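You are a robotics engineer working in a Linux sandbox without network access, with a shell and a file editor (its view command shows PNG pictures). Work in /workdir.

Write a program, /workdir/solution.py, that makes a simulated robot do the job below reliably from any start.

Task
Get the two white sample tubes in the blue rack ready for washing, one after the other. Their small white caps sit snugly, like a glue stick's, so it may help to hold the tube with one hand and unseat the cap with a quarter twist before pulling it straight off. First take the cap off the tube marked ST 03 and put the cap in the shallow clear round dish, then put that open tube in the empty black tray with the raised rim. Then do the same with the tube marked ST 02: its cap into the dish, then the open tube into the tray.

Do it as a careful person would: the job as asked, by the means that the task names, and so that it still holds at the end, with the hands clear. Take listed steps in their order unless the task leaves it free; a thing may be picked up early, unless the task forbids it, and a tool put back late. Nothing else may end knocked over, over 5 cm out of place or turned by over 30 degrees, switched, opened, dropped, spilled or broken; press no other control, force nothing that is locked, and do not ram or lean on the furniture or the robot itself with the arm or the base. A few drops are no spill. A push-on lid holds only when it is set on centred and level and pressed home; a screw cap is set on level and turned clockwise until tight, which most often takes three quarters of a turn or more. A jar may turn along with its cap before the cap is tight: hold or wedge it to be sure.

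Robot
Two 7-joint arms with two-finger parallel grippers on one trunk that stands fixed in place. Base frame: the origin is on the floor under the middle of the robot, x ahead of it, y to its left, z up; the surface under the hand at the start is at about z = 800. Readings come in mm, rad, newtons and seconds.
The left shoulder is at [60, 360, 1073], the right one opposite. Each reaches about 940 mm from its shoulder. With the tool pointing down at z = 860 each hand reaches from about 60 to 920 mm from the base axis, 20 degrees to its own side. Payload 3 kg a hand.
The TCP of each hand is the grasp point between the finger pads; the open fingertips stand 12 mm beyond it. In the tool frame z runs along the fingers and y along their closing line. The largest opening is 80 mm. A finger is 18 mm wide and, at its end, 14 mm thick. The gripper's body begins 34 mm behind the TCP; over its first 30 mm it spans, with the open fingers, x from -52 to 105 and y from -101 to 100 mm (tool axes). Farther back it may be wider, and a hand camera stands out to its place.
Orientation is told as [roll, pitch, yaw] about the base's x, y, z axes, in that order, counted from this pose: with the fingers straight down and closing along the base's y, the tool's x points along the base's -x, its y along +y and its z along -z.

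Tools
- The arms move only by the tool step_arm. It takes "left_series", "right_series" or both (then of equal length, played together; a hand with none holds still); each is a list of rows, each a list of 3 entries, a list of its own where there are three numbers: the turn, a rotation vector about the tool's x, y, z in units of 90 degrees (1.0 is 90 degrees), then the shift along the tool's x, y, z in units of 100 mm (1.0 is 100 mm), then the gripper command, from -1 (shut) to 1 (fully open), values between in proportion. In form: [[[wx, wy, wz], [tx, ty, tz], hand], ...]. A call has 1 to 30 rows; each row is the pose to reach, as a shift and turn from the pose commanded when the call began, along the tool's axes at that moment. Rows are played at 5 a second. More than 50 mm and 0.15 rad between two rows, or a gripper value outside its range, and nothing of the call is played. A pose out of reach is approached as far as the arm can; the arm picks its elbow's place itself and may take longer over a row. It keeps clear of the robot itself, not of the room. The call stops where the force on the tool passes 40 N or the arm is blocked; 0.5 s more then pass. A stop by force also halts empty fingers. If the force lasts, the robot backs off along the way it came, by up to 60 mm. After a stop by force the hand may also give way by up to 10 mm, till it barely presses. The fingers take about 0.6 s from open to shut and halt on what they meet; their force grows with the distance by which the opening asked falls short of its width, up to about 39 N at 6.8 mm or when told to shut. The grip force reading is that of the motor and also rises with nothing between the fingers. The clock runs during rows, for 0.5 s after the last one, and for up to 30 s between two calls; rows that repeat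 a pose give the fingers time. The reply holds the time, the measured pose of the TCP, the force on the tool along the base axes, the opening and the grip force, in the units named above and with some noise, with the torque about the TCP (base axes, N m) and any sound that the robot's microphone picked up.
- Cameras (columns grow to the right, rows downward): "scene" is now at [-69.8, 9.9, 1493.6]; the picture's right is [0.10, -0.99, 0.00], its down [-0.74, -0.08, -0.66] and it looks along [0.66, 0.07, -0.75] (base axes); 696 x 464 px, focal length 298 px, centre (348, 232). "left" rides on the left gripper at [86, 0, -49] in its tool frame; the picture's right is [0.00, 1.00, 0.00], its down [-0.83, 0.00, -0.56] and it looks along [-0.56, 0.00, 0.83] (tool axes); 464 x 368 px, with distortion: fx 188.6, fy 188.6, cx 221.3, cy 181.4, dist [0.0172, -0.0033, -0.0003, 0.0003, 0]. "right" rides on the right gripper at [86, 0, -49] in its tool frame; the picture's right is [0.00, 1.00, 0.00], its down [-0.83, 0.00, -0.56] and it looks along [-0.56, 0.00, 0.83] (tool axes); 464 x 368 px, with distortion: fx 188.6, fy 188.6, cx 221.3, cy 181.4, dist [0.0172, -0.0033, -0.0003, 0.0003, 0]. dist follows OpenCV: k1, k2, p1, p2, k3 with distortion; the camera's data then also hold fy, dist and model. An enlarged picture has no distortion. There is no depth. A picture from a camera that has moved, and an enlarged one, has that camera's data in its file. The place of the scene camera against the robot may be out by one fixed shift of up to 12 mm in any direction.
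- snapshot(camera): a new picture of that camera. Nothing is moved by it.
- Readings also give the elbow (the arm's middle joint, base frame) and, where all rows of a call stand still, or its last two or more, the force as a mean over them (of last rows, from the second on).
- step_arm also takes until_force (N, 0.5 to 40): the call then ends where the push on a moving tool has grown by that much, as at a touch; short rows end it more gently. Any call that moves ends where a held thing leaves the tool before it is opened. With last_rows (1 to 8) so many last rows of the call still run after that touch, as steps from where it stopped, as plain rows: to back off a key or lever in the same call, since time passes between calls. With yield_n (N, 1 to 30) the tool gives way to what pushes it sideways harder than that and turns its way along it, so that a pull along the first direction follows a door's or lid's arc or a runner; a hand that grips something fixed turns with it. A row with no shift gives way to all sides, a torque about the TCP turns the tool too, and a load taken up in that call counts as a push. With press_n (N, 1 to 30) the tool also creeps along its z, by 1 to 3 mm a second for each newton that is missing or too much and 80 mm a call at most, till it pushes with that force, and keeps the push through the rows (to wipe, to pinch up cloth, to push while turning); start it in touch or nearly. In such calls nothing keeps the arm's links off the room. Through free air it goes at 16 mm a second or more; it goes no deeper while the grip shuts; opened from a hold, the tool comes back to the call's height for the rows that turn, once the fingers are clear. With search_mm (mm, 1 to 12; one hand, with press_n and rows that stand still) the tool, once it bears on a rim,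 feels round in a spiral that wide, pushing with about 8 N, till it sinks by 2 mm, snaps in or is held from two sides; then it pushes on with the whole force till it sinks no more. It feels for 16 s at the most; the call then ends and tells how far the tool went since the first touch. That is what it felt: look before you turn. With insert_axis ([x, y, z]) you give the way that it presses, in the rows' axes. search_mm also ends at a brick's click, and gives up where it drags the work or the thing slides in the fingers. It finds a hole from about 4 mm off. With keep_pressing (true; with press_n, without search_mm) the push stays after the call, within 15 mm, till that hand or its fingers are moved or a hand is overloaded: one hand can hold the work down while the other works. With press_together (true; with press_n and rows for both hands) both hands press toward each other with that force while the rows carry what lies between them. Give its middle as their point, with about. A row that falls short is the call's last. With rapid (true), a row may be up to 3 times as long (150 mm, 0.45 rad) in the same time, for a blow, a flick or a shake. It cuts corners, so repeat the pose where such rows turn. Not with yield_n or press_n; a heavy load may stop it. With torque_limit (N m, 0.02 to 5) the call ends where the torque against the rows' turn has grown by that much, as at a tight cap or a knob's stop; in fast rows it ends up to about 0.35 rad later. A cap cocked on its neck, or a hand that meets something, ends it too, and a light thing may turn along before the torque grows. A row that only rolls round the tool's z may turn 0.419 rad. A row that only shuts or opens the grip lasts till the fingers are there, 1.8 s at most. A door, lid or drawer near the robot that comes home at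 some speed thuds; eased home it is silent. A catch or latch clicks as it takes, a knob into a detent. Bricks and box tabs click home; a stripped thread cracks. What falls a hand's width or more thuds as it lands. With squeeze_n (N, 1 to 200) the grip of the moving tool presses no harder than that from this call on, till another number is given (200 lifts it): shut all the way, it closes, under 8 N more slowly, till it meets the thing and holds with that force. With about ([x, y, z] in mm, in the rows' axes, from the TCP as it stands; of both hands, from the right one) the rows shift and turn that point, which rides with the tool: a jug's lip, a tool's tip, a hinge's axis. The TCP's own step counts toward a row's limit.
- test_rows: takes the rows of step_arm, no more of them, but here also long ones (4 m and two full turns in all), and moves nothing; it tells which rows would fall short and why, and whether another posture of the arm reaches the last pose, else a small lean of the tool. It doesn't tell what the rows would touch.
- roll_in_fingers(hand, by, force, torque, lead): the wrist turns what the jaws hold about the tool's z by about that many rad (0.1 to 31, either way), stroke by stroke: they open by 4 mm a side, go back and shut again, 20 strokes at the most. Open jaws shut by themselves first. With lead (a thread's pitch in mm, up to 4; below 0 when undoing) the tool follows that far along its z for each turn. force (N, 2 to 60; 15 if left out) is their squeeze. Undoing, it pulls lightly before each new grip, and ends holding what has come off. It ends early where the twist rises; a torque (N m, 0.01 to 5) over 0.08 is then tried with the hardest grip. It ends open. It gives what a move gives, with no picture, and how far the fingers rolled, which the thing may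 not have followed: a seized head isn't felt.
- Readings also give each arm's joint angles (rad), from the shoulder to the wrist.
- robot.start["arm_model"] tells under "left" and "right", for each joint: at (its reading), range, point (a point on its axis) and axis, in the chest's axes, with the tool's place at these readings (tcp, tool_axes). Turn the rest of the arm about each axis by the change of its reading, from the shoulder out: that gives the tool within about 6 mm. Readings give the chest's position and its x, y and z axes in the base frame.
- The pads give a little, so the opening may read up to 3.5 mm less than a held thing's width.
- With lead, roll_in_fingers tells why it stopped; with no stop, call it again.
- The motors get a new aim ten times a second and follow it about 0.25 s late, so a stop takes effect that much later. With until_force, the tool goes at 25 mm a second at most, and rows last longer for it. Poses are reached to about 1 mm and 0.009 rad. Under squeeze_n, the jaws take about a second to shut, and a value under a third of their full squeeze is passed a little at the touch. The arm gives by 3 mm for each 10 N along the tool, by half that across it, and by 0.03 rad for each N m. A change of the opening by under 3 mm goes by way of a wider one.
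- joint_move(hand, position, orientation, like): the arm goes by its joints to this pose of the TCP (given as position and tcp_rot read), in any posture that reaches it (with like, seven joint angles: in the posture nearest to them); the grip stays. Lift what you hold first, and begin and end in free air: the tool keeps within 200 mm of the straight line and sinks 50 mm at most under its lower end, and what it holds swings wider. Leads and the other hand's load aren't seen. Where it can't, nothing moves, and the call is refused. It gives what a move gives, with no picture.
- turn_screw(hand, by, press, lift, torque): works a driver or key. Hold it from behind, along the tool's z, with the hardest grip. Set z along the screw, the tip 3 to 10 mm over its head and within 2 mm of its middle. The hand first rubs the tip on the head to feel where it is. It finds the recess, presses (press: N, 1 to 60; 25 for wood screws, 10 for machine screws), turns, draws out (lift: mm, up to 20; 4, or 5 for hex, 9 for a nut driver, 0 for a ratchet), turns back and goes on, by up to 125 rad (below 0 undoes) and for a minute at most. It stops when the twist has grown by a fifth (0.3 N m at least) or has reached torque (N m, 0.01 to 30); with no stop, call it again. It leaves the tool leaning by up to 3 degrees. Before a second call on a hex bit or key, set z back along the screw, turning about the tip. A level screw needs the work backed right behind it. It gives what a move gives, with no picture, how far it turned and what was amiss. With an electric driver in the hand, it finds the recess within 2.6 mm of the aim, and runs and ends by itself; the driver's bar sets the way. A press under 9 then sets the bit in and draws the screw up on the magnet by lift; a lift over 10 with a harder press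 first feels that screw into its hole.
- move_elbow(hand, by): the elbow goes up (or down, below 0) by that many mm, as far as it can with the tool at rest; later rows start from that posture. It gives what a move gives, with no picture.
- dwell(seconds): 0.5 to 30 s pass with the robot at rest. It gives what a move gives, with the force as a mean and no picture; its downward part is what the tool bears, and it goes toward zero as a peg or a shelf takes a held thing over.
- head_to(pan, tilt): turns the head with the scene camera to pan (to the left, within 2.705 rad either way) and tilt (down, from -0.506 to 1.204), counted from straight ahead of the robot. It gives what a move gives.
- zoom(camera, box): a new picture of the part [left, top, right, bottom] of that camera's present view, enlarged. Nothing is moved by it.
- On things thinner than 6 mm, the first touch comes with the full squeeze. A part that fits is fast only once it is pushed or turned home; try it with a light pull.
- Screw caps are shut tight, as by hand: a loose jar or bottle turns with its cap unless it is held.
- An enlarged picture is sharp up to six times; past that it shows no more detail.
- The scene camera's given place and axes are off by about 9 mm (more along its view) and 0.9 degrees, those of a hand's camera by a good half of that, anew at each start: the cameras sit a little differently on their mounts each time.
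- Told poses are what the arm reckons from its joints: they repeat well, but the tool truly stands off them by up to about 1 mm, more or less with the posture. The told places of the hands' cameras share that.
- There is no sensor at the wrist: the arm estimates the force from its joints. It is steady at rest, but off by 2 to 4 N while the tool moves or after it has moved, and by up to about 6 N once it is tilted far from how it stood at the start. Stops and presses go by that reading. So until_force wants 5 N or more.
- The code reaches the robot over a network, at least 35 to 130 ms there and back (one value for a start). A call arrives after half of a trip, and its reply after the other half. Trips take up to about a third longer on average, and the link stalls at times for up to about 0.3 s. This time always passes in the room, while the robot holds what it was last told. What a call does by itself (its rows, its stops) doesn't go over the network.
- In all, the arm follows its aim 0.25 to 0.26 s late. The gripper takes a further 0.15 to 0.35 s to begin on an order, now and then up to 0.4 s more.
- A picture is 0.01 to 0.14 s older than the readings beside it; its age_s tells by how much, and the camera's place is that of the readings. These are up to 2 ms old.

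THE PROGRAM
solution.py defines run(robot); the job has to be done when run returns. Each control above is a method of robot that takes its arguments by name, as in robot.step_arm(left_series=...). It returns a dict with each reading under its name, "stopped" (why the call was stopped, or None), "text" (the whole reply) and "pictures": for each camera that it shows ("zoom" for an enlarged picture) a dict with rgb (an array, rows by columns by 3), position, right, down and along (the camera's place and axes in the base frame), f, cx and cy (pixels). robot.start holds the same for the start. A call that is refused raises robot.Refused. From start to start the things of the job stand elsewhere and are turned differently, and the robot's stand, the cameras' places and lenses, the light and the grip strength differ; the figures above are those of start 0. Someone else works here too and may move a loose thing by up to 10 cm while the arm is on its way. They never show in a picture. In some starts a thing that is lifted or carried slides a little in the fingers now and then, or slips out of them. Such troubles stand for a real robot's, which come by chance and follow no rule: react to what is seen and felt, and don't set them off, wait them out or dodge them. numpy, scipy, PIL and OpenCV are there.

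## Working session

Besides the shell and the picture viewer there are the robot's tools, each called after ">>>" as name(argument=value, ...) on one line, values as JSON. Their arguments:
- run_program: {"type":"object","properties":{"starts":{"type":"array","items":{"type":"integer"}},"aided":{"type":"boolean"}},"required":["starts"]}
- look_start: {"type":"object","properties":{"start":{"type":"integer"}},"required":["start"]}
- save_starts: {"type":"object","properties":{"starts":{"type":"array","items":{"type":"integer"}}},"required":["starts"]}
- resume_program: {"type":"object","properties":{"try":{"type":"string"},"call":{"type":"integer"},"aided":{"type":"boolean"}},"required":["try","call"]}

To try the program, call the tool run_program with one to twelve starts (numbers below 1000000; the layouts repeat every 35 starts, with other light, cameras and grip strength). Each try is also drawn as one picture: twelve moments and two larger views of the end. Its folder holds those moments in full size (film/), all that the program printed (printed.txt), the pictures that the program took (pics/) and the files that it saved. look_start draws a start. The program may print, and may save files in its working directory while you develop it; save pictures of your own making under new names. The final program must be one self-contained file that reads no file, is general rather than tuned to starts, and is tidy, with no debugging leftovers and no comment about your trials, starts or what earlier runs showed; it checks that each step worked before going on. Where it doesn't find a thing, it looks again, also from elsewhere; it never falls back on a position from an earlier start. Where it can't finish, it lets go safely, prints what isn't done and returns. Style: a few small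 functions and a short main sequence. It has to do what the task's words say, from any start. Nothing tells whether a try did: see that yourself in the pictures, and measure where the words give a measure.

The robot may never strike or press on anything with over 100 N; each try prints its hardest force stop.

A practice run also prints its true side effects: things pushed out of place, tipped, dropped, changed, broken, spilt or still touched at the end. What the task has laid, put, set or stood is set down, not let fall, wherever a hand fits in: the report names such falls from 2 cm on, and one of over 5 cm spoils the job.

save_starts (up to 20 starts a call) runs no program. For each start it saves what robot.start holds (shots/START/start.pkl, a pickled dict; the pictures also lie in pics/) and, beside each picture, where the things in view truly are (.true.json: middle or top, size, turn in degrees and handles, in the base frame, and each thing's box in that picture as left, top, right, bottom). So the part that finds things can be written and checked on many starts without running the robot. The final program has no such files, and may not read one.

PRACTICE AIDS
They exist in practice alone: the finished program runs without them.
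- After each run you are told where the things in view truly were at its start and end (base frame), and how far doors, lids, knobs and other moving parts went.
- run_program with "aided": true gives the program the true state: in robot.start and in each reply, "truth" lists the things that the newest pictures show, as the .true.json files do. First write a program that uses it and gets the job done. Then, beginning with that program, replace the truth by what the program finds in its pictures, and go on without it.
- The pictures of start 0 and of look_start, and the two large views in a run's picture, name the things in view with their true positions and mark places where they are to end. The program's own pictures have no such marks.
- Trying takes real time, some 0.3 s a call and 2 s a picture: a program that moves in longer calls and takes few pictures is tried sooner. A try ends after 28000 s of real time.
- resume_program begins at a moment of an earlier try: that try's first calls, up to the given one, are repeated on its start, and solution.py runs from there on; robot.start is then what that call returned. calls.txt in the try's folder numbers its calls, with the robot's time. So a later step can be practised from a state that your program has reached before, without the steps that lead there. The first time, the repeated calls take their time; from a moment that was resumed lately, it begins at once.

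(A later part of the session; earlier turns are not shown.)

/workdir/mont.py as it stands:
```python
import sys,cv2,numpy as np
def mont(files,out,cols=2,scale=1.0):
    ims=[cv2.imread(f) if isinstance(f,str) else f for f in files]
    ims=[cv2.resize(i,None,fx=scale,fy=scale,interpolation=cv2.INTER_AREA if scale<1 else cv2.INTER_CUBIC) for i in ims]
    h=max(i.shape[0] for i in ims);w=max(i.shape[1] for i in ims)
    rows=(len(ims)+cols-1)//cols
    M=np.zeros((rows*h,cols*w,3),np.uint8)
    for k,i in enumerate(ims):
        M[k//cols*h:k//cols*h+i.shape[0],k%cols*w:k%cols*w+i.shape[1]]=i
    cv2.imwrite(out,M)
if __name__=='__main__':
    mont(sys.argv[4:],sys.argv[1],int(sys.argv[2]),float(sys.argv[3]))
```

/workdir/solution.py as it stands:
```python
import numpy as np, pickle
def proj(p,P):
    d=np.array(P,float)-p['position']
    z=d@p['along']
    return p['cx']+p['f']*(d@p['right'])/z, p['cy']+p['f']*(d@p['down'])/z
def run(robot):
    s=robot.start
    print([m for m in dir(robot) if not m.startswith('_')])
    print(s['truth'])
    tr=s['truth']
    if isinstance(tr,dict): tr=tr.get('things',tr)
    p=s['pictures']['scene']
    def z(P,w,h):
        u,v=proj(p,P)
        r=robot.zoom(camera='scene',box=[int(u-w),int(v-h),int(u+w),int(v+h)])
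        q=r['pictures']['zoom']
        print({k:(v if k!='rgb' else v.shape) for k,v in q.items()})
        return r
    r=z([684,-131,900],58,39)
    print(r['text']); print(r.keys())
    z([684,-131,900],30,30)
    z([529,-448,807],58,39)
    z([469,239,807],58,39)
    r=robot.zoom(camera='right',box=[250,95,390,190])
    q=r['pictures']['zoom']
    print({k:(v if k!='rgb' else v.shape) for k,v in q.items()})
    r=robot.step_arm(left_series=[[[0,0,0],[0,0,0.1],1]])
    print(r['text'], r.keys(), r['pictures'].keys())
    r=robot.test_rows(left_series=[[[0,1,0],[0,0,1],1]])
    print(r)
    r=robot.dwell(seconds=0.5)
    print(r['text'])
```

View /workdir/v/b.png

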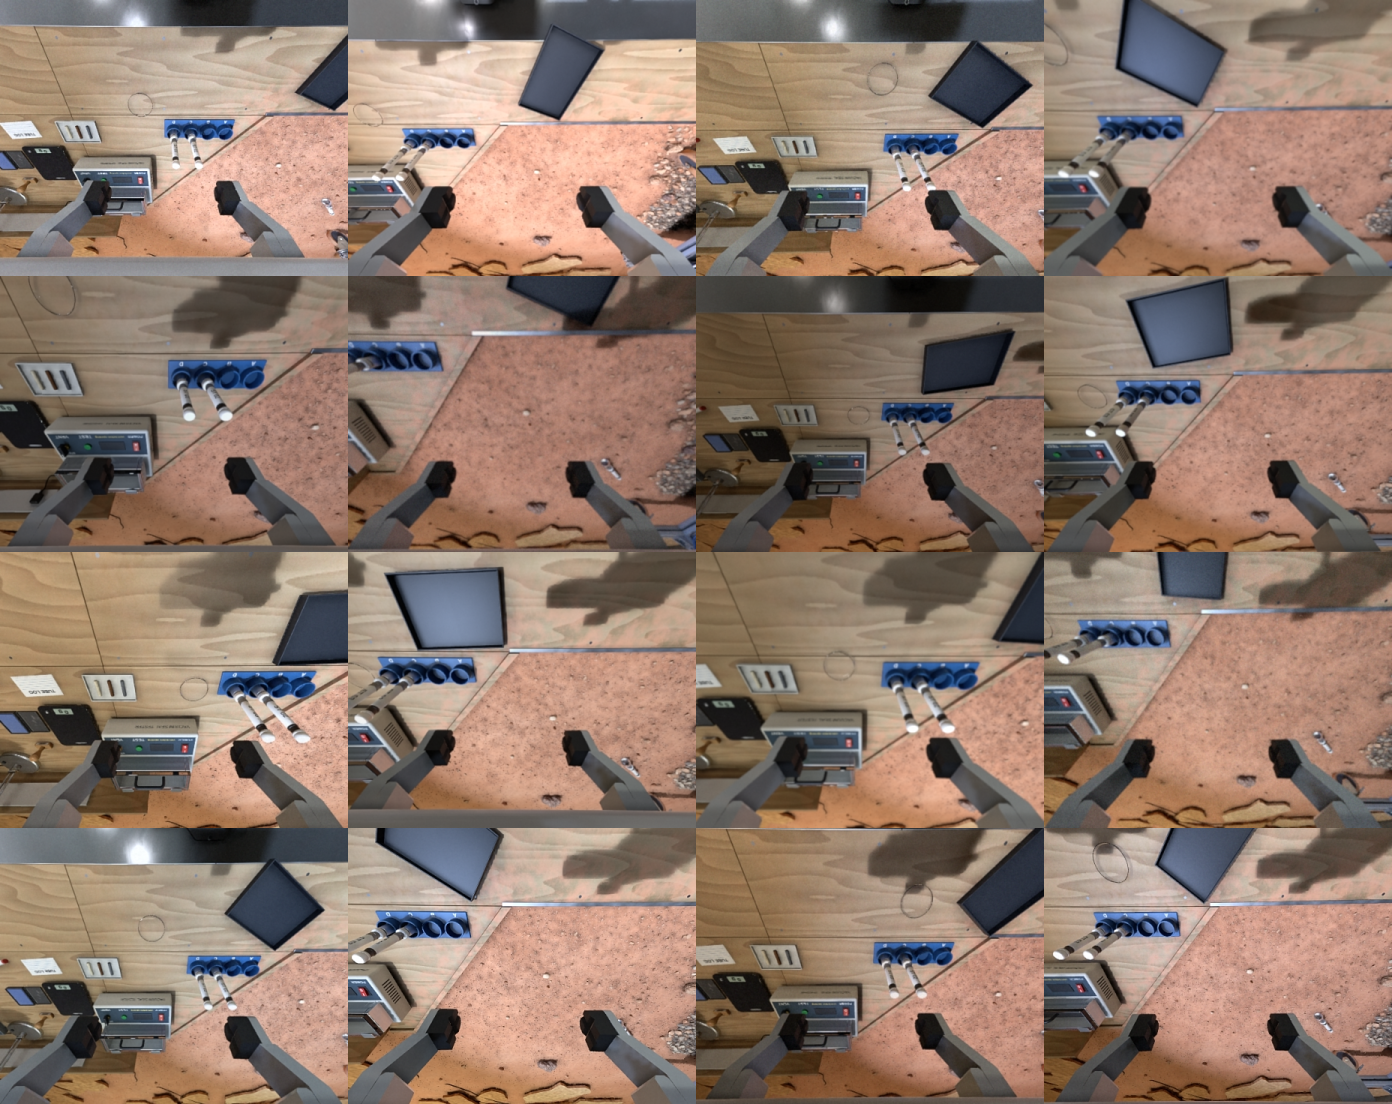

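```bash
cd /workdir; cat > motion0.py <<'E'
import numpy as np, pickle
from scipy.spatial.transform import Rotation as Rot
DOWN=np.diag([-1.,1.,-1.])
UP=np.array([0,0,1.])
def down(yaw): return Rot.from_euler('z',yaw).as_matrix()@DOWN
def side(yaw,pitch=0):
    z=np.array([np.cos(yaw)*np.cos(pitch),np.sin(yaw)*np.cos(pitch),-np.sin(pitch)])
    y=np.array([np.sin(yaw),-np.cos(yaw),0]);return np.c_[np.cross(y,z),y,z]
class Arm:
    def __init__(s,robot,name):
        s.robot=robot;s.name=name;s.state=robot.start;s.grip=1.0
    def note(s,r,tag=''):
        s.state=r
        n=s.name
        print(n,tag,'t',r['t'],r[n+'_position'],r[n+'_tcp_rot'],'F',r['left_force'],r['right_force'],'T',r[n+'_wrist_torque'],'w',r[n+'_grip_width'],r[n+'_finger_force'],'q',r[n+'_joint angles'],r['stopped'],[k+':'+str(v) for k,v in r.items() if not k.startswith(('left_','right_','chest','head','left j','right j')) and k not in('t','text','stopped','truth','pictures')])
        return r
    @property
    def pos(s): return np.array(s.state[s.name+'_position'])
    @property
    def axes(s): return Rot.from_euler('xyz',s.state[s.name+'_tcp_rot']).as_matrix()@DOWN
    def play(s,rows,tag='',**k):
        return s.note(s.robot.step_arm(**{s.name+'_series':rows},**k),tag)
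    def move(s,pos,axes=None,step=40,turn=.12,**k):
        axes=s.axes if axes is None else axes
        while True:
            A=s.axes;d=A.T@(np.array(pos)-s.pos);w=Rot.from_matrix(A.T@axes).as_rotvec()
            n=int(max(1,np.ceil(np.linalg.norm(d)/step),np.ceil(np.linalg.norm(w)/turn)))
            rows=[[(w*i/n/(np.pi/2)).tolist(),(d*i/n/100).tolist(),s.grip] for i in range(1,min(n,30)+1)]
            r=s.play(rows,'move',**k)
            if n<=30 or r['stopped']: return r
    def fingers(s,w,**k):
        s.grip=w/40-1
        return s.play([[[0,0,0],[0,0,0],s.grip]]*2,'fingers',**k)
    def jump(s,pos,axes,like=None):
        k={} if like is None else {'like':list(like)}
        return s.note(s.robot.joint_move(hand=s.name,position=[float(v) for v in pos],orientation=Rot.from_matrix(axes@DOWN).as_euler('xyz').tolist(),**k),'jump')
def show(r):
    for t in r.get('truth',[]):
        if t['name'] in('sample tube','tube cap','petri dish','black tube tray') and 'centre' in t: print('    ',t['name'],t['centre'],t['yaw'],t['tilt'],t['foot_top_z'])
E
cp motion0.py solution.py; cat >> solution.py <<'E'
def run(robot):
    L=Arm(robot,'left');R=Arm(robot,'right')
    tr=robot.start['truth']
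    caps=sorted([np.array(t['centre']) for t in tr if t['name']=='tube cap'],key=lambda c:c[1])
    c=caps[0]
    A=side(0,0.03)
    g=np.array([c[0],c[1],905])
    R.move([c[0]-30,c[1]-130,1150])
    L.jump(g-150*A[:,2]+[0,150,130],side(0,0.3),[1.1,.6,-.15,2.0,-2.0,1.2,-.4])
    robot.snapshot(camera='scene')
    L.fingers(55)
    A=side(0)
    L.move(g-110*A[:,2],A)
    robot.snapshot(camera='left')
    robot.zoom(camera='left',box=[130,20,330,260])
    robot.zoom(camera='left',box=[170,20,270,130])
    robot.zoom(camera='left',box=[170,130,270,240])
    robot.snapshot(camera='scene')
    L.move(g,A,step=15)
    robot.snapshot(camera='left')
    show(L.fingers(0))
    show(robot.snapshot(camera='left'))
    R.move([c[0],c[1],1080],down(0.8))
    robot.snapshot(camera='right')
    R.fingers(50)
    R.move([c[0],c[1],999],down(0.8),step=12)
    robot.snapshot(camera='right');robot.snapshot(camera='left');show(robot.snapshot(camera='scene'))
    R.fingers(0)
    robot.snapshot(camera='right');show(robot.snapshot(camera='left'))
    for i in range(3):
        show(R.play([[[0,0,-j/15],[0,0,0],-1] for j in range(1,6)],'twist'))
    for i in range(6):
        show(R.play([[[0,0,0],[0,0,-.01*j],-1] for j in range(1,4)],'pull'))
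    R.move(R.pos+[0,0,60],step=10)
    robot.snapshot(camera='right');robot.snapshot(camera='left');show(robot.snapshot(camera='scene'))
E
```

```text
(no output)
```

>>> run_program(starts=[0], aided=true)

```text
start 0: the program ran to its end; ended at 32 s after 37 calls; force stops 0; side effects: tube is still touched; picture: runs/004_start0/film.png
truly, at the start (base frame, mm): sample tube middle [684.0, -164.0, 903.0], turned -105.0 degrees; petri dish middle [529.0, -448.0, 807.0], turned 149.0 degrees; black tube tray top [469.0, 239.0, 802.0], turned 25.0 degrees; sample tube middle [684.0, -98.0, 903.0], turned -80.0 degrees; tube cap middle [684.0, -164.0, 995.0], turned -105.0 degrees; tube cap middle [684.0, -98.0, 995.0], turned -80.0 degrees; tester power switch middle [886.0, -303.0, 891.0], turned to -0.0 degrees (shut 0.0, open 18.0); black tube tray middle [469.0, 239.0, 812.0], turned 25.0 degrees; green test button middle [888.0, -460.0, 890.0], slid to -0.0 (shut 0.0, open 4.0); blue tube rack middle [680.0, -65.0, 819.0], turned -90.0 degrees; grey rock core middle [695.0, -501.0, 809.0], turned -90.0 degrees
truly, at the end (base frame, mm): sample tube middle [684.0, -163.0, 903.0], turned -104.0 degrees; petri dish middle [529.0, -448.0, 807.0], turned 149.0 degrees; black tube tray top [469.0, 239.0, 802.0], turned 25.0 degrees; sample tube middle [685.0, -98.0, 903.0], turned -80.0 degrees; tube cap middle [684.0, -163.0, 995.0], turned -16.0 degrees; tube cap middle [685.0, -98.0, 995.0], turned -80.0 degrees; blue tube rack middle [681.0, -65.0, 819.0], turned -90.0 degrees; tester power switch middle [886.0, -303.0, 891.0], turned to -0.0 degrees (shut 0.0, open 18.0); crust crumb middle [827.0, 91.0, 803.0], turned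 41.0 degrees; crust crumb middle [943.0, 10.0, 803.0], turned 82.0 degrees; crust crumb middle [975.0, -23.0, 803.0], turned -66.0 degrees; grey rock core middle [695.0, -501.0, 809.0], turned -90.0 degrees; green test button middle [888.0, -460.0, 890.0], slid to -0.0 (shut 0.0, open 4.0); vacuum seal tester middle [950.0, -420.0, 868.0], turned -90.0 degrees; brown rock core middle [695.0, -541.0, 809.0], turned -90.0 degrees; white core tray middle [695.0, -540.0, 806.0], turned -90.0 degrees
truly, parts that move: tester power switch turns from 0 (shut) to 18 (open) degrees: -0 at the start, -0 to -0 on the way, -0 at the end; green test button slides from 0 (shut) to 4 (open) mm: -0 at the start, -0 to -0 on the way, -0 at the end; vent valve turns from 0 (shut) to 90 (open) degrees: 0 at the start, 0 to 0 on the way, 0 at the end; tester lid turns from 0 (shut) to 100 (open) degrees: -0 at the start, -0 to -0 on the way, -0 at the end
 0 [814.0, 1004.0]
     petri dish [529.0, -448.0, 807.0] 149.0 0 [800.0, 814.0]
     sample tube [684.0, -98.0, 903.0] -80.0 0 [808.0, 998.0]
     tube cap [685.0, -164.0, 1000.0] -15.0 0 [992.0, 1009.0]
     tube cap [684.0, -98.0, 995.0] -80.0 0 [986.0, 1003.0]
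right pull t 27.9 [684.6, -164.5, 1006.2] [-0.004, 0.005, 2.37] F [0.2, -0.8, 13.0] [0.1, -0.2, -13.3] T [0.01, -0.18, -0.18] w 22.4 38.9 q [-0.031, 0.4, 0.382, 1.726, -0.173, 1.042, -1.958] None []
     sample tube [685.0, -164.0, 911.0] -104.0 0 [816.0, 1006.0]
     petri dish [529.0, -448.0, 807.0] 149.0 0 [800.0, 814.0]
     sample tube [684.0, -98.0, 903.0] -80.0 0 [808.0, 998.0]
     tube cap [685.0, -165.0, 1002.0] -15.0 0 [994.0, 1011.0]
     tube cap [684.0, -98.0, 995.0] -80.0 0 [986.0, 1003.0]
right pull t 29.0 [684.8, -164.8, 1008.4] [-0.004, 0.005, 2.37] F [0.1, -0.8, 16.0] [0.0, 0.1, -16.2] T [0.01, -0.22, -0.2] w 22.4 39.0 q [-0.031, 0.4, 0.384, 1.723, -0.173, 1.047, -1.96] None []
     sample tube [685.0, -165.0, 913.0] -104.0 0 [818.0, 1008.0]
     petri dish [529.0, -448.0, 807.0] 149.0 0 [800.0, 814.0]
     sample tube [684.0, -98.0, 903.0] -80.0 0 [808.0, 998.0]
     tube cap [685.0, -165.0, 1004.0] -15.0 0 [996.0, 1013.0]
     tube cap [684.0, -98.0, 995.0] -80.0 0 [986.0, 1003.0]
right pull t 30.2 [684.5, -164.8, 1010.2] [-0.004, 0.005, 2.37] F [0.1, -1.3, 18.7] [0.9, 0.1, -19.7] T [0.03, -0.06, -0.24] w 22.4 38.7 q [-0.031, 0.396, 0.384, 1.721, -0.171, 1.051, -1.96] None []
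     sample tube [686.0, -165.0, 914.0] -104.0 1 [819.0, 1010.0]
     petri dish [529.0, -448.0, 807.0] 149.0 0 [800.0, 814.0]
     sample tube [684.0, -98.0, 903.0] -80.0 0 [808.0, 998.0]
     tube cap [685.0, -165.0, 1006.0] -15.0 1 [997.0, 1015.0]
     tube cap [684.0, -98.0, 995.0] -80.0 0 [986.0, 1003.0]
right move t 31.6 [687.0, -162.9, 1059.6] [-0.018, 0.014, 2.37] F [1.9, -1.2, 2.4] [0.7, -0.7, -0.6] T [0.01, 0.15, 0.03] w 0.0 26.3 q [-0.035, 0.353, 0.394, 1.658, -0.152, 1.138, -1.972] stopped in row 5 (right hand): the held thing left the tool; the commanded pose is now the measured one ['stopped in row 5 (right hand):the held thing left the tool; the commanded pose is now the measured one']
     sample tube [684.0, -163.0, 903.0] -104.0 0 [808.0, 999.0]
     petri dish [529.0, -448.0, 807.0] 149.0 0 [800.0, 814.0]
     sample tube [685.0, -98.0, 903.0] -80.0 0 [808.0, 998.0]
     tube cap [684.0, -163.0, 995.0] -16.0 0 [986.0, 1003.0]
     tube cap [685.0, -98.0, 995.0] -80.0 0 [986.0, 1003.0]
```

```bash
cd /workdir; grep -v -e petri -e tray -e '-98.0' runs/004_start0/printed.txt | cut -c1-260; ls runs/004_start0/pics/*.png; cat runs/004_start0/calls.txt | tr '\n' ';'; python3 mont.py v/a.png 4 0.8 $(ls runs/004_start0/pics/*.png | grep -v -e 000_ -e scene);  python3 mont.py v/b.png 2 1 $(ls runs/004_start0/pics/*scene.png | grep -v 000_)
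```

```text
right move t 0.9 [654.0, -293.7, 1150.3] [0.0, 0.002, 0.0] F [0.0, -0.2, 0.2] [-0.2, -0.8, 1.2] T [0.08, -0.04, -0.13] w 80.1 0.1 q [0.08, 0.115, 0.031, 1.719, -0.003, 1.309, 0.113] None []
left jump t 4.3 [533.9, -14.4, 1040.1] [-0.005, 1.269, 3.136] F [1.7, -0.7, 1.4] [1.1, 0.0, 0.7] T [0.02, 0.46, 0.27] w 80.1 0.1 q [0.939, 0.073, -0.126, 2.299, -1.929, 0.831, -0.747] None []
left fingers t 5.7 [534.0, -14.2, 1040.1] [-0.002, 1.267, 3.14] F [1.7, -0.8, 1.2] [0.6, 0.1, 1.1] T [-0.01, 0.38, 0.25] w 54.9 0.1 q [0.939, 0.073, -0.126, 2.299, -1.929, 0.831, -0.747] None []
left move t 7.4 [573.7, -163.8, 905.7] [2.096, 1.567, -1.044] F [1.0, -1.0, 1.9] [0.5, 0.0, 0.4] T [0.0, 0.33, 0.07] w 54.9 0.0 q [1.086, 0.766, -0.099, 1.752, -2.007, 1.208, -0.518] None []
left move t 9.8 [684.7, -164.3, 904.3] [-1.608, 1.565, 1.536] F [0.7, -1.4, 0.9] [0.6, -0.9, 0.9] T [-0.09, 0.28, 0.42] w 54.9 0.1 q [0.949, 0.948, -0.141, 1.421, -2.054, 1.03, -0.604] None []
left fingers t 11.6 [684.6, -164.4, 904.3] [-1.566, 1.566, 1.578] F [1.0, -1.5, 0.8] [0.0, -0.4, 1.0] T [-0.05, 0.3, 0.45] w 17.9 39.1 q [0.949, 0.946, -0.14, 1.422, -2.056, 1.03, -0.604] None []
     sample tube [684.0, -164.0, 903.0] -105.0 0 [808.0, 998.0]
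     tube cap [684.0, -164.0, 995.0] -105.0 0 [986.0, 1003.0]
     sample tube [684.0, -164.0, 903.0] -105.0 0 [808.0, 998.0]
     tube cap [684.0, -164.0, 995.0] -105.0 0 [986.0, 1003.0]
right move t 13.7 [683.8, -163.9, 1080.0] [0.0, 0.0, 0.801] F [0.7, -0.8, 2.0] [0.0, -0.6, 1.3] T [0.0, 0.09, 0.02] w 80.1 0.1 q [0.161, 0.323, 0.168, 1.616, -0.056, 1.206, -0.463] None []
right fingers t 15.1 [684.1, -164.0, 1080.1] [0.002, -0.002, 0.801] F [1.0, -0.4, 2.0] [0.3, -1.1, 1.5] T [0.0, 0.07, 0.04] w 50.1 0.0 q [0.161, 0.325, 0.168, 1.614, -0.056, 1.206, -0.463] None []
right move t 17.1 [684.4, -164.1, 999.1] [0.0, -0.002, 0.801] F [0.6, -0.6, 2.8] [0.6, -0.9, 1.2] T [-0.02, 0.09, -0.05] w 50.1 0.1 q [0.161, 0.389, 0.162, 1.731, -0.07, 1.025, -0.454] None []
     sample tube [684.0, -164.0, 903.0] -105.0 0 [808.0, 998.0]
     tube cap [684.0, -164.0, 995.0] -105.0 0 [986.0, 1003.0]
right fingers t 18.6 [684.3, -163.7, 999.1] [-0.006, 0.004, 0.801] F [1.0, -1.3, 2.5] [0.4, -1.3, 0.4] T [0.05, 0.14, -0.01] w 22.4 39.2 q [0.166, 0.391, 0.161, 1.73, -0.079, 1.028, -0.447] None []
     sample tube [684.0, -164.0, 903.0] -105.0 0 [808.0, 999.0]
     tube cap [684.0, -164.0, 995.0] -105.0 0 [986.0, 1004.0]
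right twist t 20.2 [684.3, -163.8, 999.1] [-0.002, 0.0, 1.316] F [0.7, -1.3, 2.3] [-0.5, 0.1, 0.8] T [0.01, 0.01, -0.23] w 22.4 39.5 q [0.099, 0.394, 0.232, 1.731, -0.105, 1.026, -0.948] None []
     sample tube [684.0, -164.0, 903.0] -104.0 0 [808.0, 999.0]
     tube cap [684.0, -164.0, 995.0] -75.0 0 [986.0, 1004.0]
right twist t 21.8 [684.2, -163.8, 999.1] [-0.002, 0.002, 1.841] F [1.1, -2.4, 2.5] [0.5, 1.0, 0.3] T [-0.09, 0.03, -0.27] w 22.4 39.2 q [0.037, 0.4, 0.305, 1.731, -0.14, 1.028, -1.45] None []
     sample tube [684.0, -164.0, 904.0] -104.0 0 [808.0, 999.0]
     tube cap [684.0, -164.0, 995.0] -46.0 0 [986.0, 1004.0]
right twist t 23.3 [684.2, -164.2, 999.2] [-0.005, 0.004, 2.372] F [1.7, -2.6, 1.7] [-0.2, 0.2, 0.6] T [0.25, -0.04, -0.16] w 22.4 38.4 q [-0.031, 0.408, 0.382, 1.735, -0.175, 1.026, -1.96] None []
     sample tube [684.0, -164.0, 904.0] -104.0 0 [808.0, 999.0]
     tube cap [684.0, -164.0, 995.0] -15.0 0 [986.0, 1004.0]
right pull t 24.4 [684.0, -164.4, 1000.3] [-0.004, 0.004, 2.37] F [1.4, -1.6, 4.0] [-0.1, -0.2, -3.5] T [0.14, -0.04, -0.18] w 22.4 38.9 q [-0.031, 0.407, 0.382, 1.733, -0.175, 1.03, -1.957] None []
     sample tube [684.0, -164.0, 905.0] -104.0 0 [809.0, 1000.0]
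     tube cap [684.0, -164.0, 996.0] -15.0 0 [988.0, 1005.0]
right pull t 25.6 [684.3, -164.4, 1002.2] [-0.004, 0.005, 2.37] F [0.8, -1.1, 6.6] [0.2, -0.5, -6.3] T [0.09, -0.14, -0.16] w 22.4 39.3 q [-0.031, 0.405, 0.382, 1.731, -0.175, 1.033, -1.957] None []
     sample tube [684.0, -164.0, 907.0] -104.0 0 [812.0, 1002.0]
     tube cap [684.0, -164.0, 998.0] -15.0 0 [990.0, 1007.0]
right pull t 26.7 [684.5, -164.3, 1004.5] [-0.004, 0.005, 2.37] F [0.5, -0.8, 9.5] [-0.2, -0.3, -9.9] T [-0.04, -0.24, -0.16] w 22.4 39.2 q [-0.031, 0.401, 0.382, 1.728, -0.175, 1.038, -1.958] None []
     sample tube [685.0, -164.0, 909.0] -104.0 0 [814.0, 1004.0]
     tube cap [685.0, -164.0, 1000.0] -15.0 0 [992.0, 1009.0]
right pull t 27.9 [684.6, -164.5, 1006.2] [-0.004, 0.005, 2.37] F [0.2, -0.8, 13.0] [0.1, -0.2, -13.3] T [0.01, -0.18, -0.18] w 22.4 38.9 q [-0.031, 0.4, 0.382, 1.726, -0.173, 1.042, -1.958] None []
     sample tube [685.0, -164.0, 911.0] -104.0 0 [816.0, 1006.0]
     tube cap [685.0, -165.0, 1002.0] -15.0 0 [994.0, 1011.0]
right pull t 29.0 [684.8, -164.8, 1008.4] [-0.004, 0.005, 2.37] F [0.1, -0.8, 16.0] [0.0, 0.1, -16.2] T [0.01, -0.22, -0.2] w 22.4 39.0 q [-0.031, 0.4, 0.384, 1.723, -0.173, 1.047, -1.96] None []
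     sample tube [685.0, -165.0, 913.0] -104.0 0 [818.0, 1008.0]
     tube cap [685.0, -165.0, 1004.0] -15.0 0 [996.0, 1013.0]
right pull t 30.2 [684.5, -164.8, 1010.2] [-0.004, 0.005, 2.37] F [0.1, -1.3, 18.7] [0.9, 0.1, -19.7] T [0.03, -0.06, -0.24] w 22.4 38.7 q [-0.031, 0.396, 0.384, 1.721, -0.171, 1.051, -1.96] None []
     sample tube [686.0, -165.0, 914.0] -104.0 1 [819.0, 1010.0]
     tube cap [685.0, -165.0, 1006.0] -15.0 1 [997.0, 1015.0]
right move t 31.6 [687.0, -162.9, 1059.6] [-0.018, 0.014, 2.37] F [1.9, -1.2, 2.4] [0.7, -0.7, -0.6] T [0.01, 0.15, 0.03] w 0.0 26.3 q [-0.035, 0.353, 0.394, 1.658, -0.152, 1.138, -1.972] stopped in row 5 (right hand): the held thing left the tool; the command
     sample tube [684.0, -163.0, 903.0] -104.0 0 [808.0, 999.0]
     tube cap [684.0, -163.0, 995.0] -16.0 0 [986.0, 1003.0]
runs/004_start0/pics/000_left.png
runs/004_start0/pics/000_right.png
runs/004_start0/pics/000_scene.png
runs/004_start0/pics/003_scene.png
runs/004_start0/pics/006_left.png
runs/004_start0/pics/007_zoom.png
runs/004_start0/pics/008_zoom.png
runs/004_start0/pics/009_zoom.png
runs/004_start0/pics/010_scene.png
runs/004_start0/pics/012_left.png
runs/004_start0/pics/014_left.png
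runs/004_start0/pics/017_right.png
runs/004_start0/pics/020_right.png
runs/004_start0/pics/021_left.png
runs/004_start0/pics/022_scene.png
runs/004_start0/pics/024_right.png
runs/004_start0/pics/025_left.png
runs/004_start0/pics/038_right.png
runs/004_start0/pics/039_left.png
runs/004_start0/pics/040_scene.png
1 0.9 s step_arm;2 4.3 s joint_move;3 4.3 s snapshot;4 5.7 s step_arm;5 7.4 s step_arm;6 7.5 s snapshot;7 7.5 s zoom;8 7.6 s zoom;9 7.6 s zoom;10 7.7 s snapshot;11 9.8 s step_arm;12 9.9 s snapshot;13 11.6 s step_arm;14 11.7 s snapshot;15 13.7 s step_arm;16 13.8 s snapshot;17 15.1 s step_arm;18 17.1 s step_arm;19 17.1 s snapshot;20 17.2 s snapshot;21 17.2 s snapshot;22 18.6 s step_arm;23 18.6 s snapshot;24 18.6 s snapshot;25 20.2 s step_arm;26 21.8 s step_arm;27 23.3 s step_arm;28 24.4 s step_arm;29 25.6 s step_arm;30 26.7 s step_arm;31 27.9 s step_arm;32 29.0 s step_arm;33 30.2 s step_arm;34 31.6 s step_arm;35 31.6 s snapshot;36 31.6 s snapshot;37 31.7 s snapshot;
```

View /workdir/v/a.png

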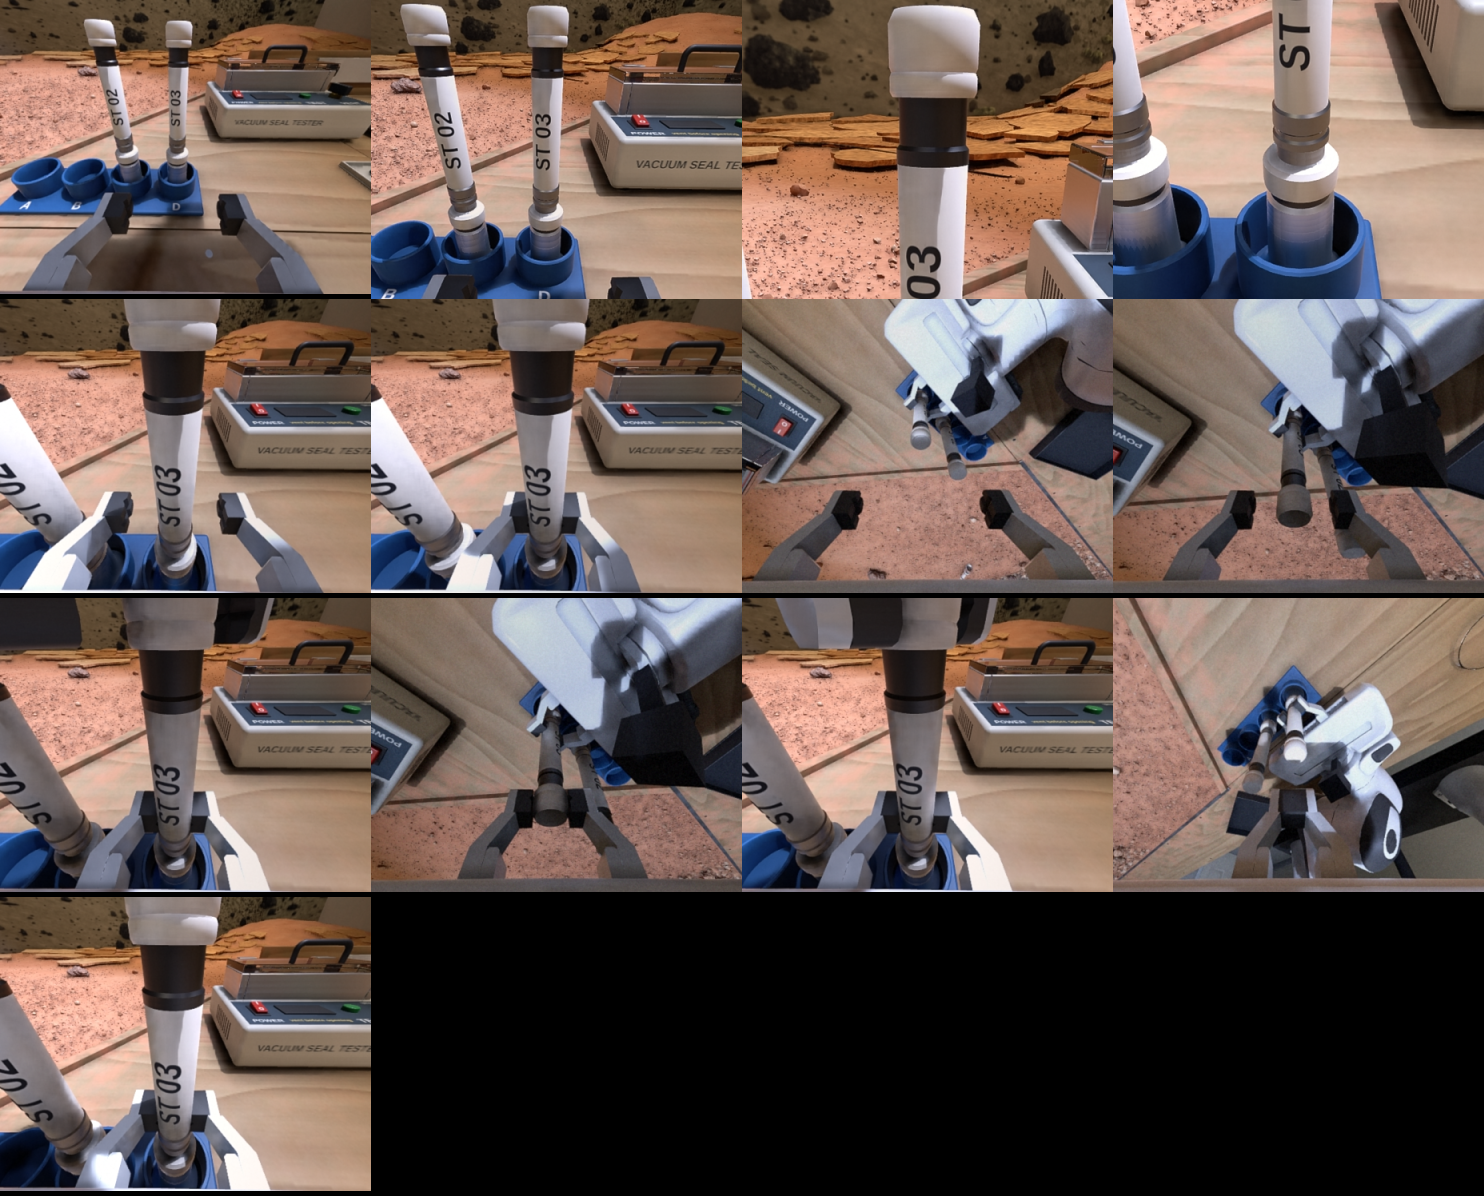

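View /workdir/v/b.png

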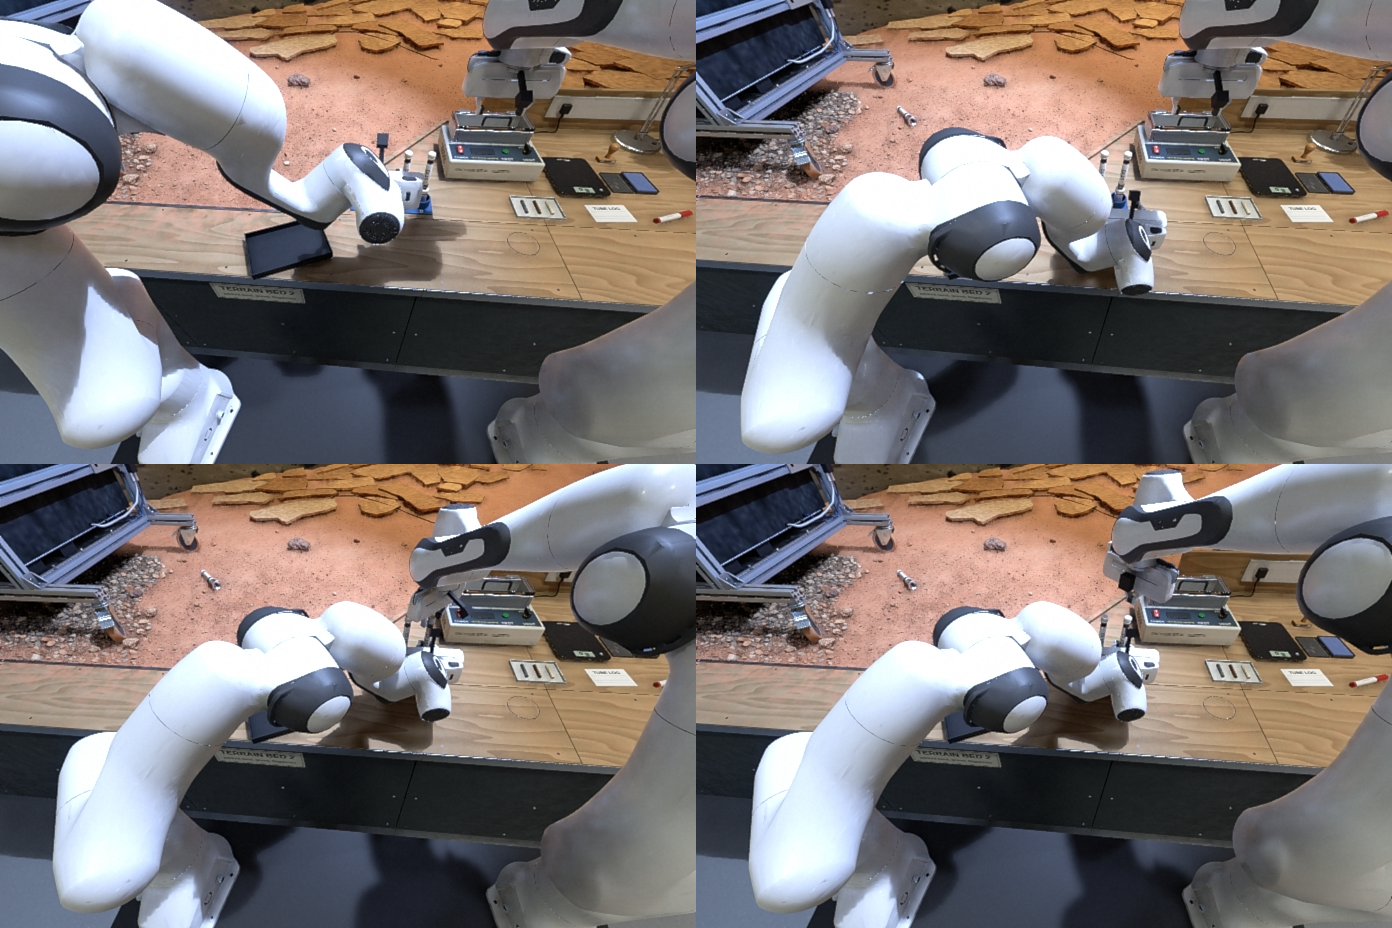

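```bash
cd /workdir; cp motion0.py solution.py; cat >> solution.py <<'E'
def run(robot):
    L=Arm(robot,'left');R=Arm(robot,'right');L.grip=R.grip=-1
    show(R.play([[[0,0,0],[0,0,-.02*j],-1] for j in range(1,5)],'pull'))
    for i in range(6):
        show(R.play([[[0,0,-j/24],[0,0,-.005*j],-1] for j in range(1,5)],'twist'))
    for i in range(6):
        show(R.play([[[0,0,0],[0,0,-.01*j],-1] for j in range(1,3)],'pull'))
        if abs(R.state['right_force'][2])>26: break
    robot.snapshot(camera='right');robot.snapshot(camera='left')
E
```

```text
(no output)
```

>>> resume_program(try="004_start0", call=22, aided=true)

```text
start 0: the program ran to its end; ended at 34 s after 15 calls; force stops 0; side effects: tube is still touched; picture: runs/005_start0/film.png
truly, at the start (base frame, mm): sample tube middle [684.0, -164.0, 903.0], turned -105.0 degrees; petri dish middle [529.0, -448.0, 807.0], turned 149.0 degrees; black tube tray top [469.0, 239.0, 802.0], turned 25.0 degrees; sample tube middle [684.0, -98.0, 903.0], turned -80.0 degrees; tube cap middle [684.0, -164.0, 995.0], turned -105.0 degrees; tube cap middle [684.0, -98.0, 995.0], turned -80.0 degrees; tester power switch middle [886.0, -303.0, 891.0], turned to -0.0 degrees (shut 0.0, open 18.0); black tube tray middle [469.0, 239.0, 812.0], turned 25.0 degrees; green test button middle [888.0, -460.0, 890.0], slid to -0.0 (shut 0.0, open 4.0); blue tube rack middle [680.0, -65.0, 819.0], turned -90.0 degrees; grey rock core middle [695.0, -501.0, 809.0], turned -90.0 degrees
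truly, at the end (base frame, mm): sample tube middle [684.0, -164.0, 903.0], turned -104.0 degrees; petri dish middle [529.0, -448.0, 807.0], turned 149.0 degrees; black tube tray top [469.0, 239.0, 802.0], turned 25.0 degrees; sample tube middle [685.0, -98.0, 903.0], turned -80.0 degrees; tube cap middle [684.0, -164.0, 995.0], turned -16.0 degrees; tube cap middle [685.0, -98.0, 995.0], turned -80.0 degrees; blue tube rack middle [681.0, -65.0, 819.0], turned -90.0 degrees; tester power switch middle [886.0, -303.0, 891.0], turned to -0.0 degrees (shut 0.0, open 18.0); crust crumb middle [827.0, 91.0, 803.0], turned 41.0 degrees; crust crumb middle [943.0, 10.0, 803.0], turned 82.0 degrees; grey rock core middle [695.0, -501.0, 809.0], turned -90.0 degrees; green test button middle [888.0, -460.0, 890.0], slid to -0.0 (shut 0.0, open 4.0); vacuum seal tester middle [950.0, -420.0, 868.0], turned -90.0 degrees; crust crumb middle [878.0, 158.0, 803.0], turned -71.0 degrees; brown rock core middle [695.0, -541.0, 809.0], turned -90.0 degrees; white core tray middle [695.0, -540.0, 806.0], turned -90.0 degrees
truly, parts that move: tester power switch turns from 0 (shut) to 18 (open) degrees: -0 at the start, -0 to -0 on the way, -0 at the end; green test button slides from 0 (shut) to 4 (open) mm: -0 at the start, -0 to -0 on the way, -0 at the end; vent valve turns from 0 (shut) to 90 (open) degrees: 0 at the start, 0 to 0 on the way, 0 at the end; tester lid turns from 0 (shut) to 100 (open) degrees: -0 at the start, -0 to -0 on the way, -0 at the end
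.0 1 [822.0, 1013.0]
     petri dish [529.0, -448.0, 807.0] 149.0 0 [800.0, 814.0]
     sample tube [685.0, -98.0, 903.0] -80.0 0 [808.0, 998.0]
     tube cap [685.0, -164.0, 1009.0] -16.0 1 [1001.0, 1018.0]
     tube cap [685.0, -98.0, 995.0] -80.0 0 [986.0, 1003.0]
right pull t 30.9 [684.7, -164.6, 1016.3] [-0.002, 0.007, 2.37] F [-0.5, 0.0, 24.2] [1.3, -0.6, -25.1] T [0.06, 0.02, -0.31] w 22.4 39.4 q [-0.023, 0.391, 0.375, 1.712, -0.166, 1.065, -1.963] None []
     sample tube [687.0, -165.0, 918.0] -104.0 1 [823.0, 1013.0]
     petri dish [529.0, -448.0, 807.0] 149.0 0 [800.0, 814.0]
     sample tube [685.0, -98.0, 903.0] -80.0 0 [808.0, 998.0]
     tube cap [685.0, -165.0, 1009.0] -16.0 1 [1001.0, 1018.0]
     tube cap [685.0, -98.0, 995.0] -80.0 0 [986.0, 1003.0]
right pull t 32.0 [686.3, -163.8, 1036.4] [-0.012, 0.014, 2.37] F [0.8, -1.3, 1.6] [0.4, -1.3, 1.6] T [0.14, 0.09, -0.13] w 1.7 0.0 q [-0.024, 0.37, 0.379, 1.691, -0.159, 1.093, -1.967] None []
     sample tube [684.0, -164.0, 907.0] -104.0 0 [812.0, 1002.0]
     petri dish [529.0, -448.0, 807.0] 149.0 0 [800.0, 814.0]
     sample tube [685.0, -98.0, 903.0] -80.0 0 [808.0, 998.0]
     tube cap [684.0, -164.0, 998.0] -15.0 0 [990.0, 1007.0]
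     tube cap [685.0, -98.0, 995.0] -80.0 0 [986.0, 1003.0]
right pull t 32.8 [686.4, -163.8, 1036.4] [-0.005, 0.009, 2.368] F [1.4, -0.7, 2.4] [0.3, -0.4, -0.8] T [-0.04, 0.06, -0.04] w 0.0 26.8 q [-0.023, 0.374, 0.379, 1.684, -0.159, 1.103, -1.967] stopped in row 1 (right hand): the held thing left the tool; the commanded pose is now the measured one ['stopped in row 1 (right hand):the held thing left the tool; the commanded pose is now the measured one']
     sample tube [684.0, -164.0, 903.0] -104.0 0 [808.0, 999.0]
     petri dish [529.0, -448.0, 807.0] 149.0 0 [800.0, 814.0]
     sample tube [685.0, -98.0, 903.0] -80.0 0 [808.0, 998.0]
     tube cap [684.0, -164.0, 995.0] -16.0 0 [986.0, 1003.0]
     tube cap [685.0, -98.0, 995.0] -80.0 0 [986.0, 1003.0]
right pull t 33.9 [685.6, -163.7, 1038.1] [-0.005, 0.009, 2.368] F [0.8, -0.7, 1.8] [0.0, 0.5, 1.2] T [-0.14, 0.1, -0.04] w 0.0 26.2 q [-0.024, 0.372, 0.379, 1.682, -0.157, 1.108, -1.967] None []
     sample tube [684.0, -164.0, 903.0] -104.0 0 [808.0, 998.0]
     petri dish [529.0, -448.0, 807.0] 149.0 0 [800.0, 814.0]
     sample tube [685.0, -98.0, 903.0] -80.0 0 [808.0, 998.0]
     tube cap [684.0, -164.0, 995.0] -16.0 0 [986.0, 1003.0]
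     tube cap [685.0, -98.0, 995.0] -80.0 0 [986.0, 1003.0]
```

```bash
cd /workdir; grep -v -e petri -e tray -e '-98.0' runs/005_start0/printed.txt | cut -c1-170 | head -32; ls runs/005_start0/pics/*.png; python3 - <<'E'
import cv2,json,numpy as np
# rectified side views
outs=[]
for f in ['007_zoom','008_zoom','009_zoom','025_left']:
    p=json.load(open(f'runs/004_start0/pics/{f}.json'));im=cv2.imread(f'runs/004_start0/pics/{f}.png')
    s=5
    Y,Z=np.meshgrid(-164+35-np.arange(70*s)/s,1015-np.arange(215*s)/s)
    P=np.stack([Y*0+684,Y,Z],-1)-p['position']
    z=P@np.array(p['along']);u=p['cx']+p['f']*(P@np.array(p['right']))/z;v=p['cy']+p['f']*(P@np.array(p['down']))/z
    o=cv2.remap(im,u.astype('f4'),v.astype('f4'),cv2.INTER_CUBIC)
    for zz in range(810,1011,10):
        cv2.line(o,(0,(1015-zz)*s),(30,(1015-zz)*s),(0,255,0));cv2.putText(o,str(zz),(32,(1015-zz)*s+4),0,.4,(0,255,0))
    outs.append(o)
cv2.imwrite('v/a.png',np.hstack(outs))
E
```

```text
right pull t 19.9 [683.9, -164.7, 1003.4] [-0.005, 0.004, 0.799] F [-0.3, -1.2, 8.2] [1.2, -0.2, -6.9] T [0.05, 0.03, -0.06] w 22.4 38.5 q [0.164, 0.384, 0.161, 1.728, -0
     sample tube [684.0, -165.0, 908.0] -105.0 0 [813.0, 1003.0]
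     tube cap [684.0, -165.0, 999.0] -105.0 0 [991.0, 1008.0]
right twist t 21.2 [684.4, -164.5, 1005.2] [-0.007, 0.002, 1.054] F [-0.1, -1.4, 10.9] [0.4, -0.1, -11.7] T [-0.09, -0.09, -0.21] w 22.4 38.2 q [0.134, 0.384, 0.194, 1.72
     sample tube [685.0, -165.0, 910.0] -105.0 0 [814.0, 1005.0]
     tube cap [684.0, -165.0, 1001.0] -91.0 0 [993.0, 1010.0]
right twist t 22.6 [684.6, -164.5, 1006.3] [-0.007, 0.002, 1.319] F [0.4, -1.8, 12.8] [1.8, 0.3, -13.8] T [-0.07, 0.01, -0.28] w 22.4 39.5 q [0.103, 0.384, 0.23, 1.726, -
     sample tube [685.0, -165.0, 911.0] -105.0 0 [816.0, 1006.0]
     tube cap [685.0, -165.0, 1002.0] -75.0 0 [994.0, 1011.0]
right twist t 23.9 [684.3, -164.7, 1007.7] [-0.005, 0.004, 1.578] F [0.5, -1.2, 14.8] [0.6, 0.9, -15.4] T [-0.06, -0.05, -0.21] w 22.4 39.0 q [0.072, 0.386, 0.265, 1.724,
     sample tube [685.0, -165.0, 912.0] -105.0 0 [817.0, 1007.0]
     tube cap [685.0, -165.0, 1004.0] -61.0 0 [995.0, 1012.0]
right twist t 25.3 [684.6, -164.8, 1009.3] [-0.004, 0.005, 1.845] F [0.1, -0.7, 17.4] [0.6, -1.2, -16.7] T [0.09, -0.14, -0.15] w 22.4 38.9 q [0.04, 0.389, 0.302, 1.721, 
     sample tube [686.0, -165.0, 914.0] -104.0 0 [819.0, 1009.0]
     tube cap [685.0, -165.0, 1005.0] -45.0 0 [997.0, 1014.0]
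right twist t 26.7 [684.4, -164.6, 1010.6] [0.0, 0.007, 2.105] F [-2.4, 0.0, 19.9] [1.8, -1.5, -19.8] T [-0.01, -0.28, -0.24] w 22.4 39.0 q [0.01, 0.393, 0.337, 1.717, -0
     sample tube [686.0, -165.0, 915.0] -104.0 1 [820.0, 1010.0]
     tube cap [684.0, -165.0, 1006.0] -31.0 1 [998.0, 1015.0]
right twist t 28.1 [684.6, -164.5, 1011.7] [-0.002, 0.007, 2.37] F [-0.7, 0.2, 21.6] [1.3, -1.5, -21.8] T [0.09, -0.04, -0.26] w 22.4 38.5 q [-0.023, 0.394, 0.374, 1.717,
     sample tube [686.0, -165.0, 916.0] -104.0 1 [821.0, 1011.0]
     tube cap [685.0, -165.0, 1007.0] -16.0 1 [999.0, 1016.0]
right pull t 29.0 [684.5, -164.6, 1013.0] [-0.002, 0.007, 2.368] F [-0.8, 0.3, 23.5] [0.4, -0.7, -23.6] T [0.11, -0.11, -0.28] w 22.4 39.1 q [-0.023, 0.393, 0.374, 1.716,
     sample tube [686.0, -165.0, 917.0] -104.0 1 [822.0, 1013.0]
     tube cap [685.0, -165.0, 1009.0] -16.0 1 [1000.0, 1017.0]
right pull t 30.0 [684.8, -164.2, 1014.8] [0.0, 0.007, 2.368] F [-0.7, 0.6, 24.2] [1.0, -1.5, -24.3] T [0.05, -0.06, -0.28] w 22.4 38.9 q [-0.021, 0.393, 0.374, 1.712, -0
     sample tube [687.0, -165.0, 918.0] -104.0 1 [822.0, 1013.0]
     tube cap [685.0, -164.0, 1009.0] -16.0 1 [1001.0, 1018.0]
right pull t 30.9 [684.7, -164.6, 1016.3] [-0.002, 0.007, 2.37] F [-0.5, 0.0, 24.2] [1.3, -0.6, -25.1] T [0.06, 0.02, -0.31] w 22.4 39.4 q [-0.023, 0.391, 0.375, 1.712, -
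     sample tube [687.0, -165.0, 918.0] -104.0 1 [823.0, 1013.0]
     tube cap [685.0, -165.0, 1009.0] -16.0 1 [1001.0, 1018.0]
right pull t 32.0 [686.3, -163.8, 1036.4] [-0.012, 0.014, 2.37] F [0.8, -1.3, 1.6] [0.4, -1.3, 1.6] T [0.14, 0.09, -0.13] w 1.7 0.0 q [-0.024, 0.37, 0.379, 1.691, -0.159,
     sample tube [684.0, -164.0, 907.0] -104.0 0 [812.0, 1002.0]
runs/005_start0/pics/043_right.png
runs/005_start0/pics/044_left.png
```

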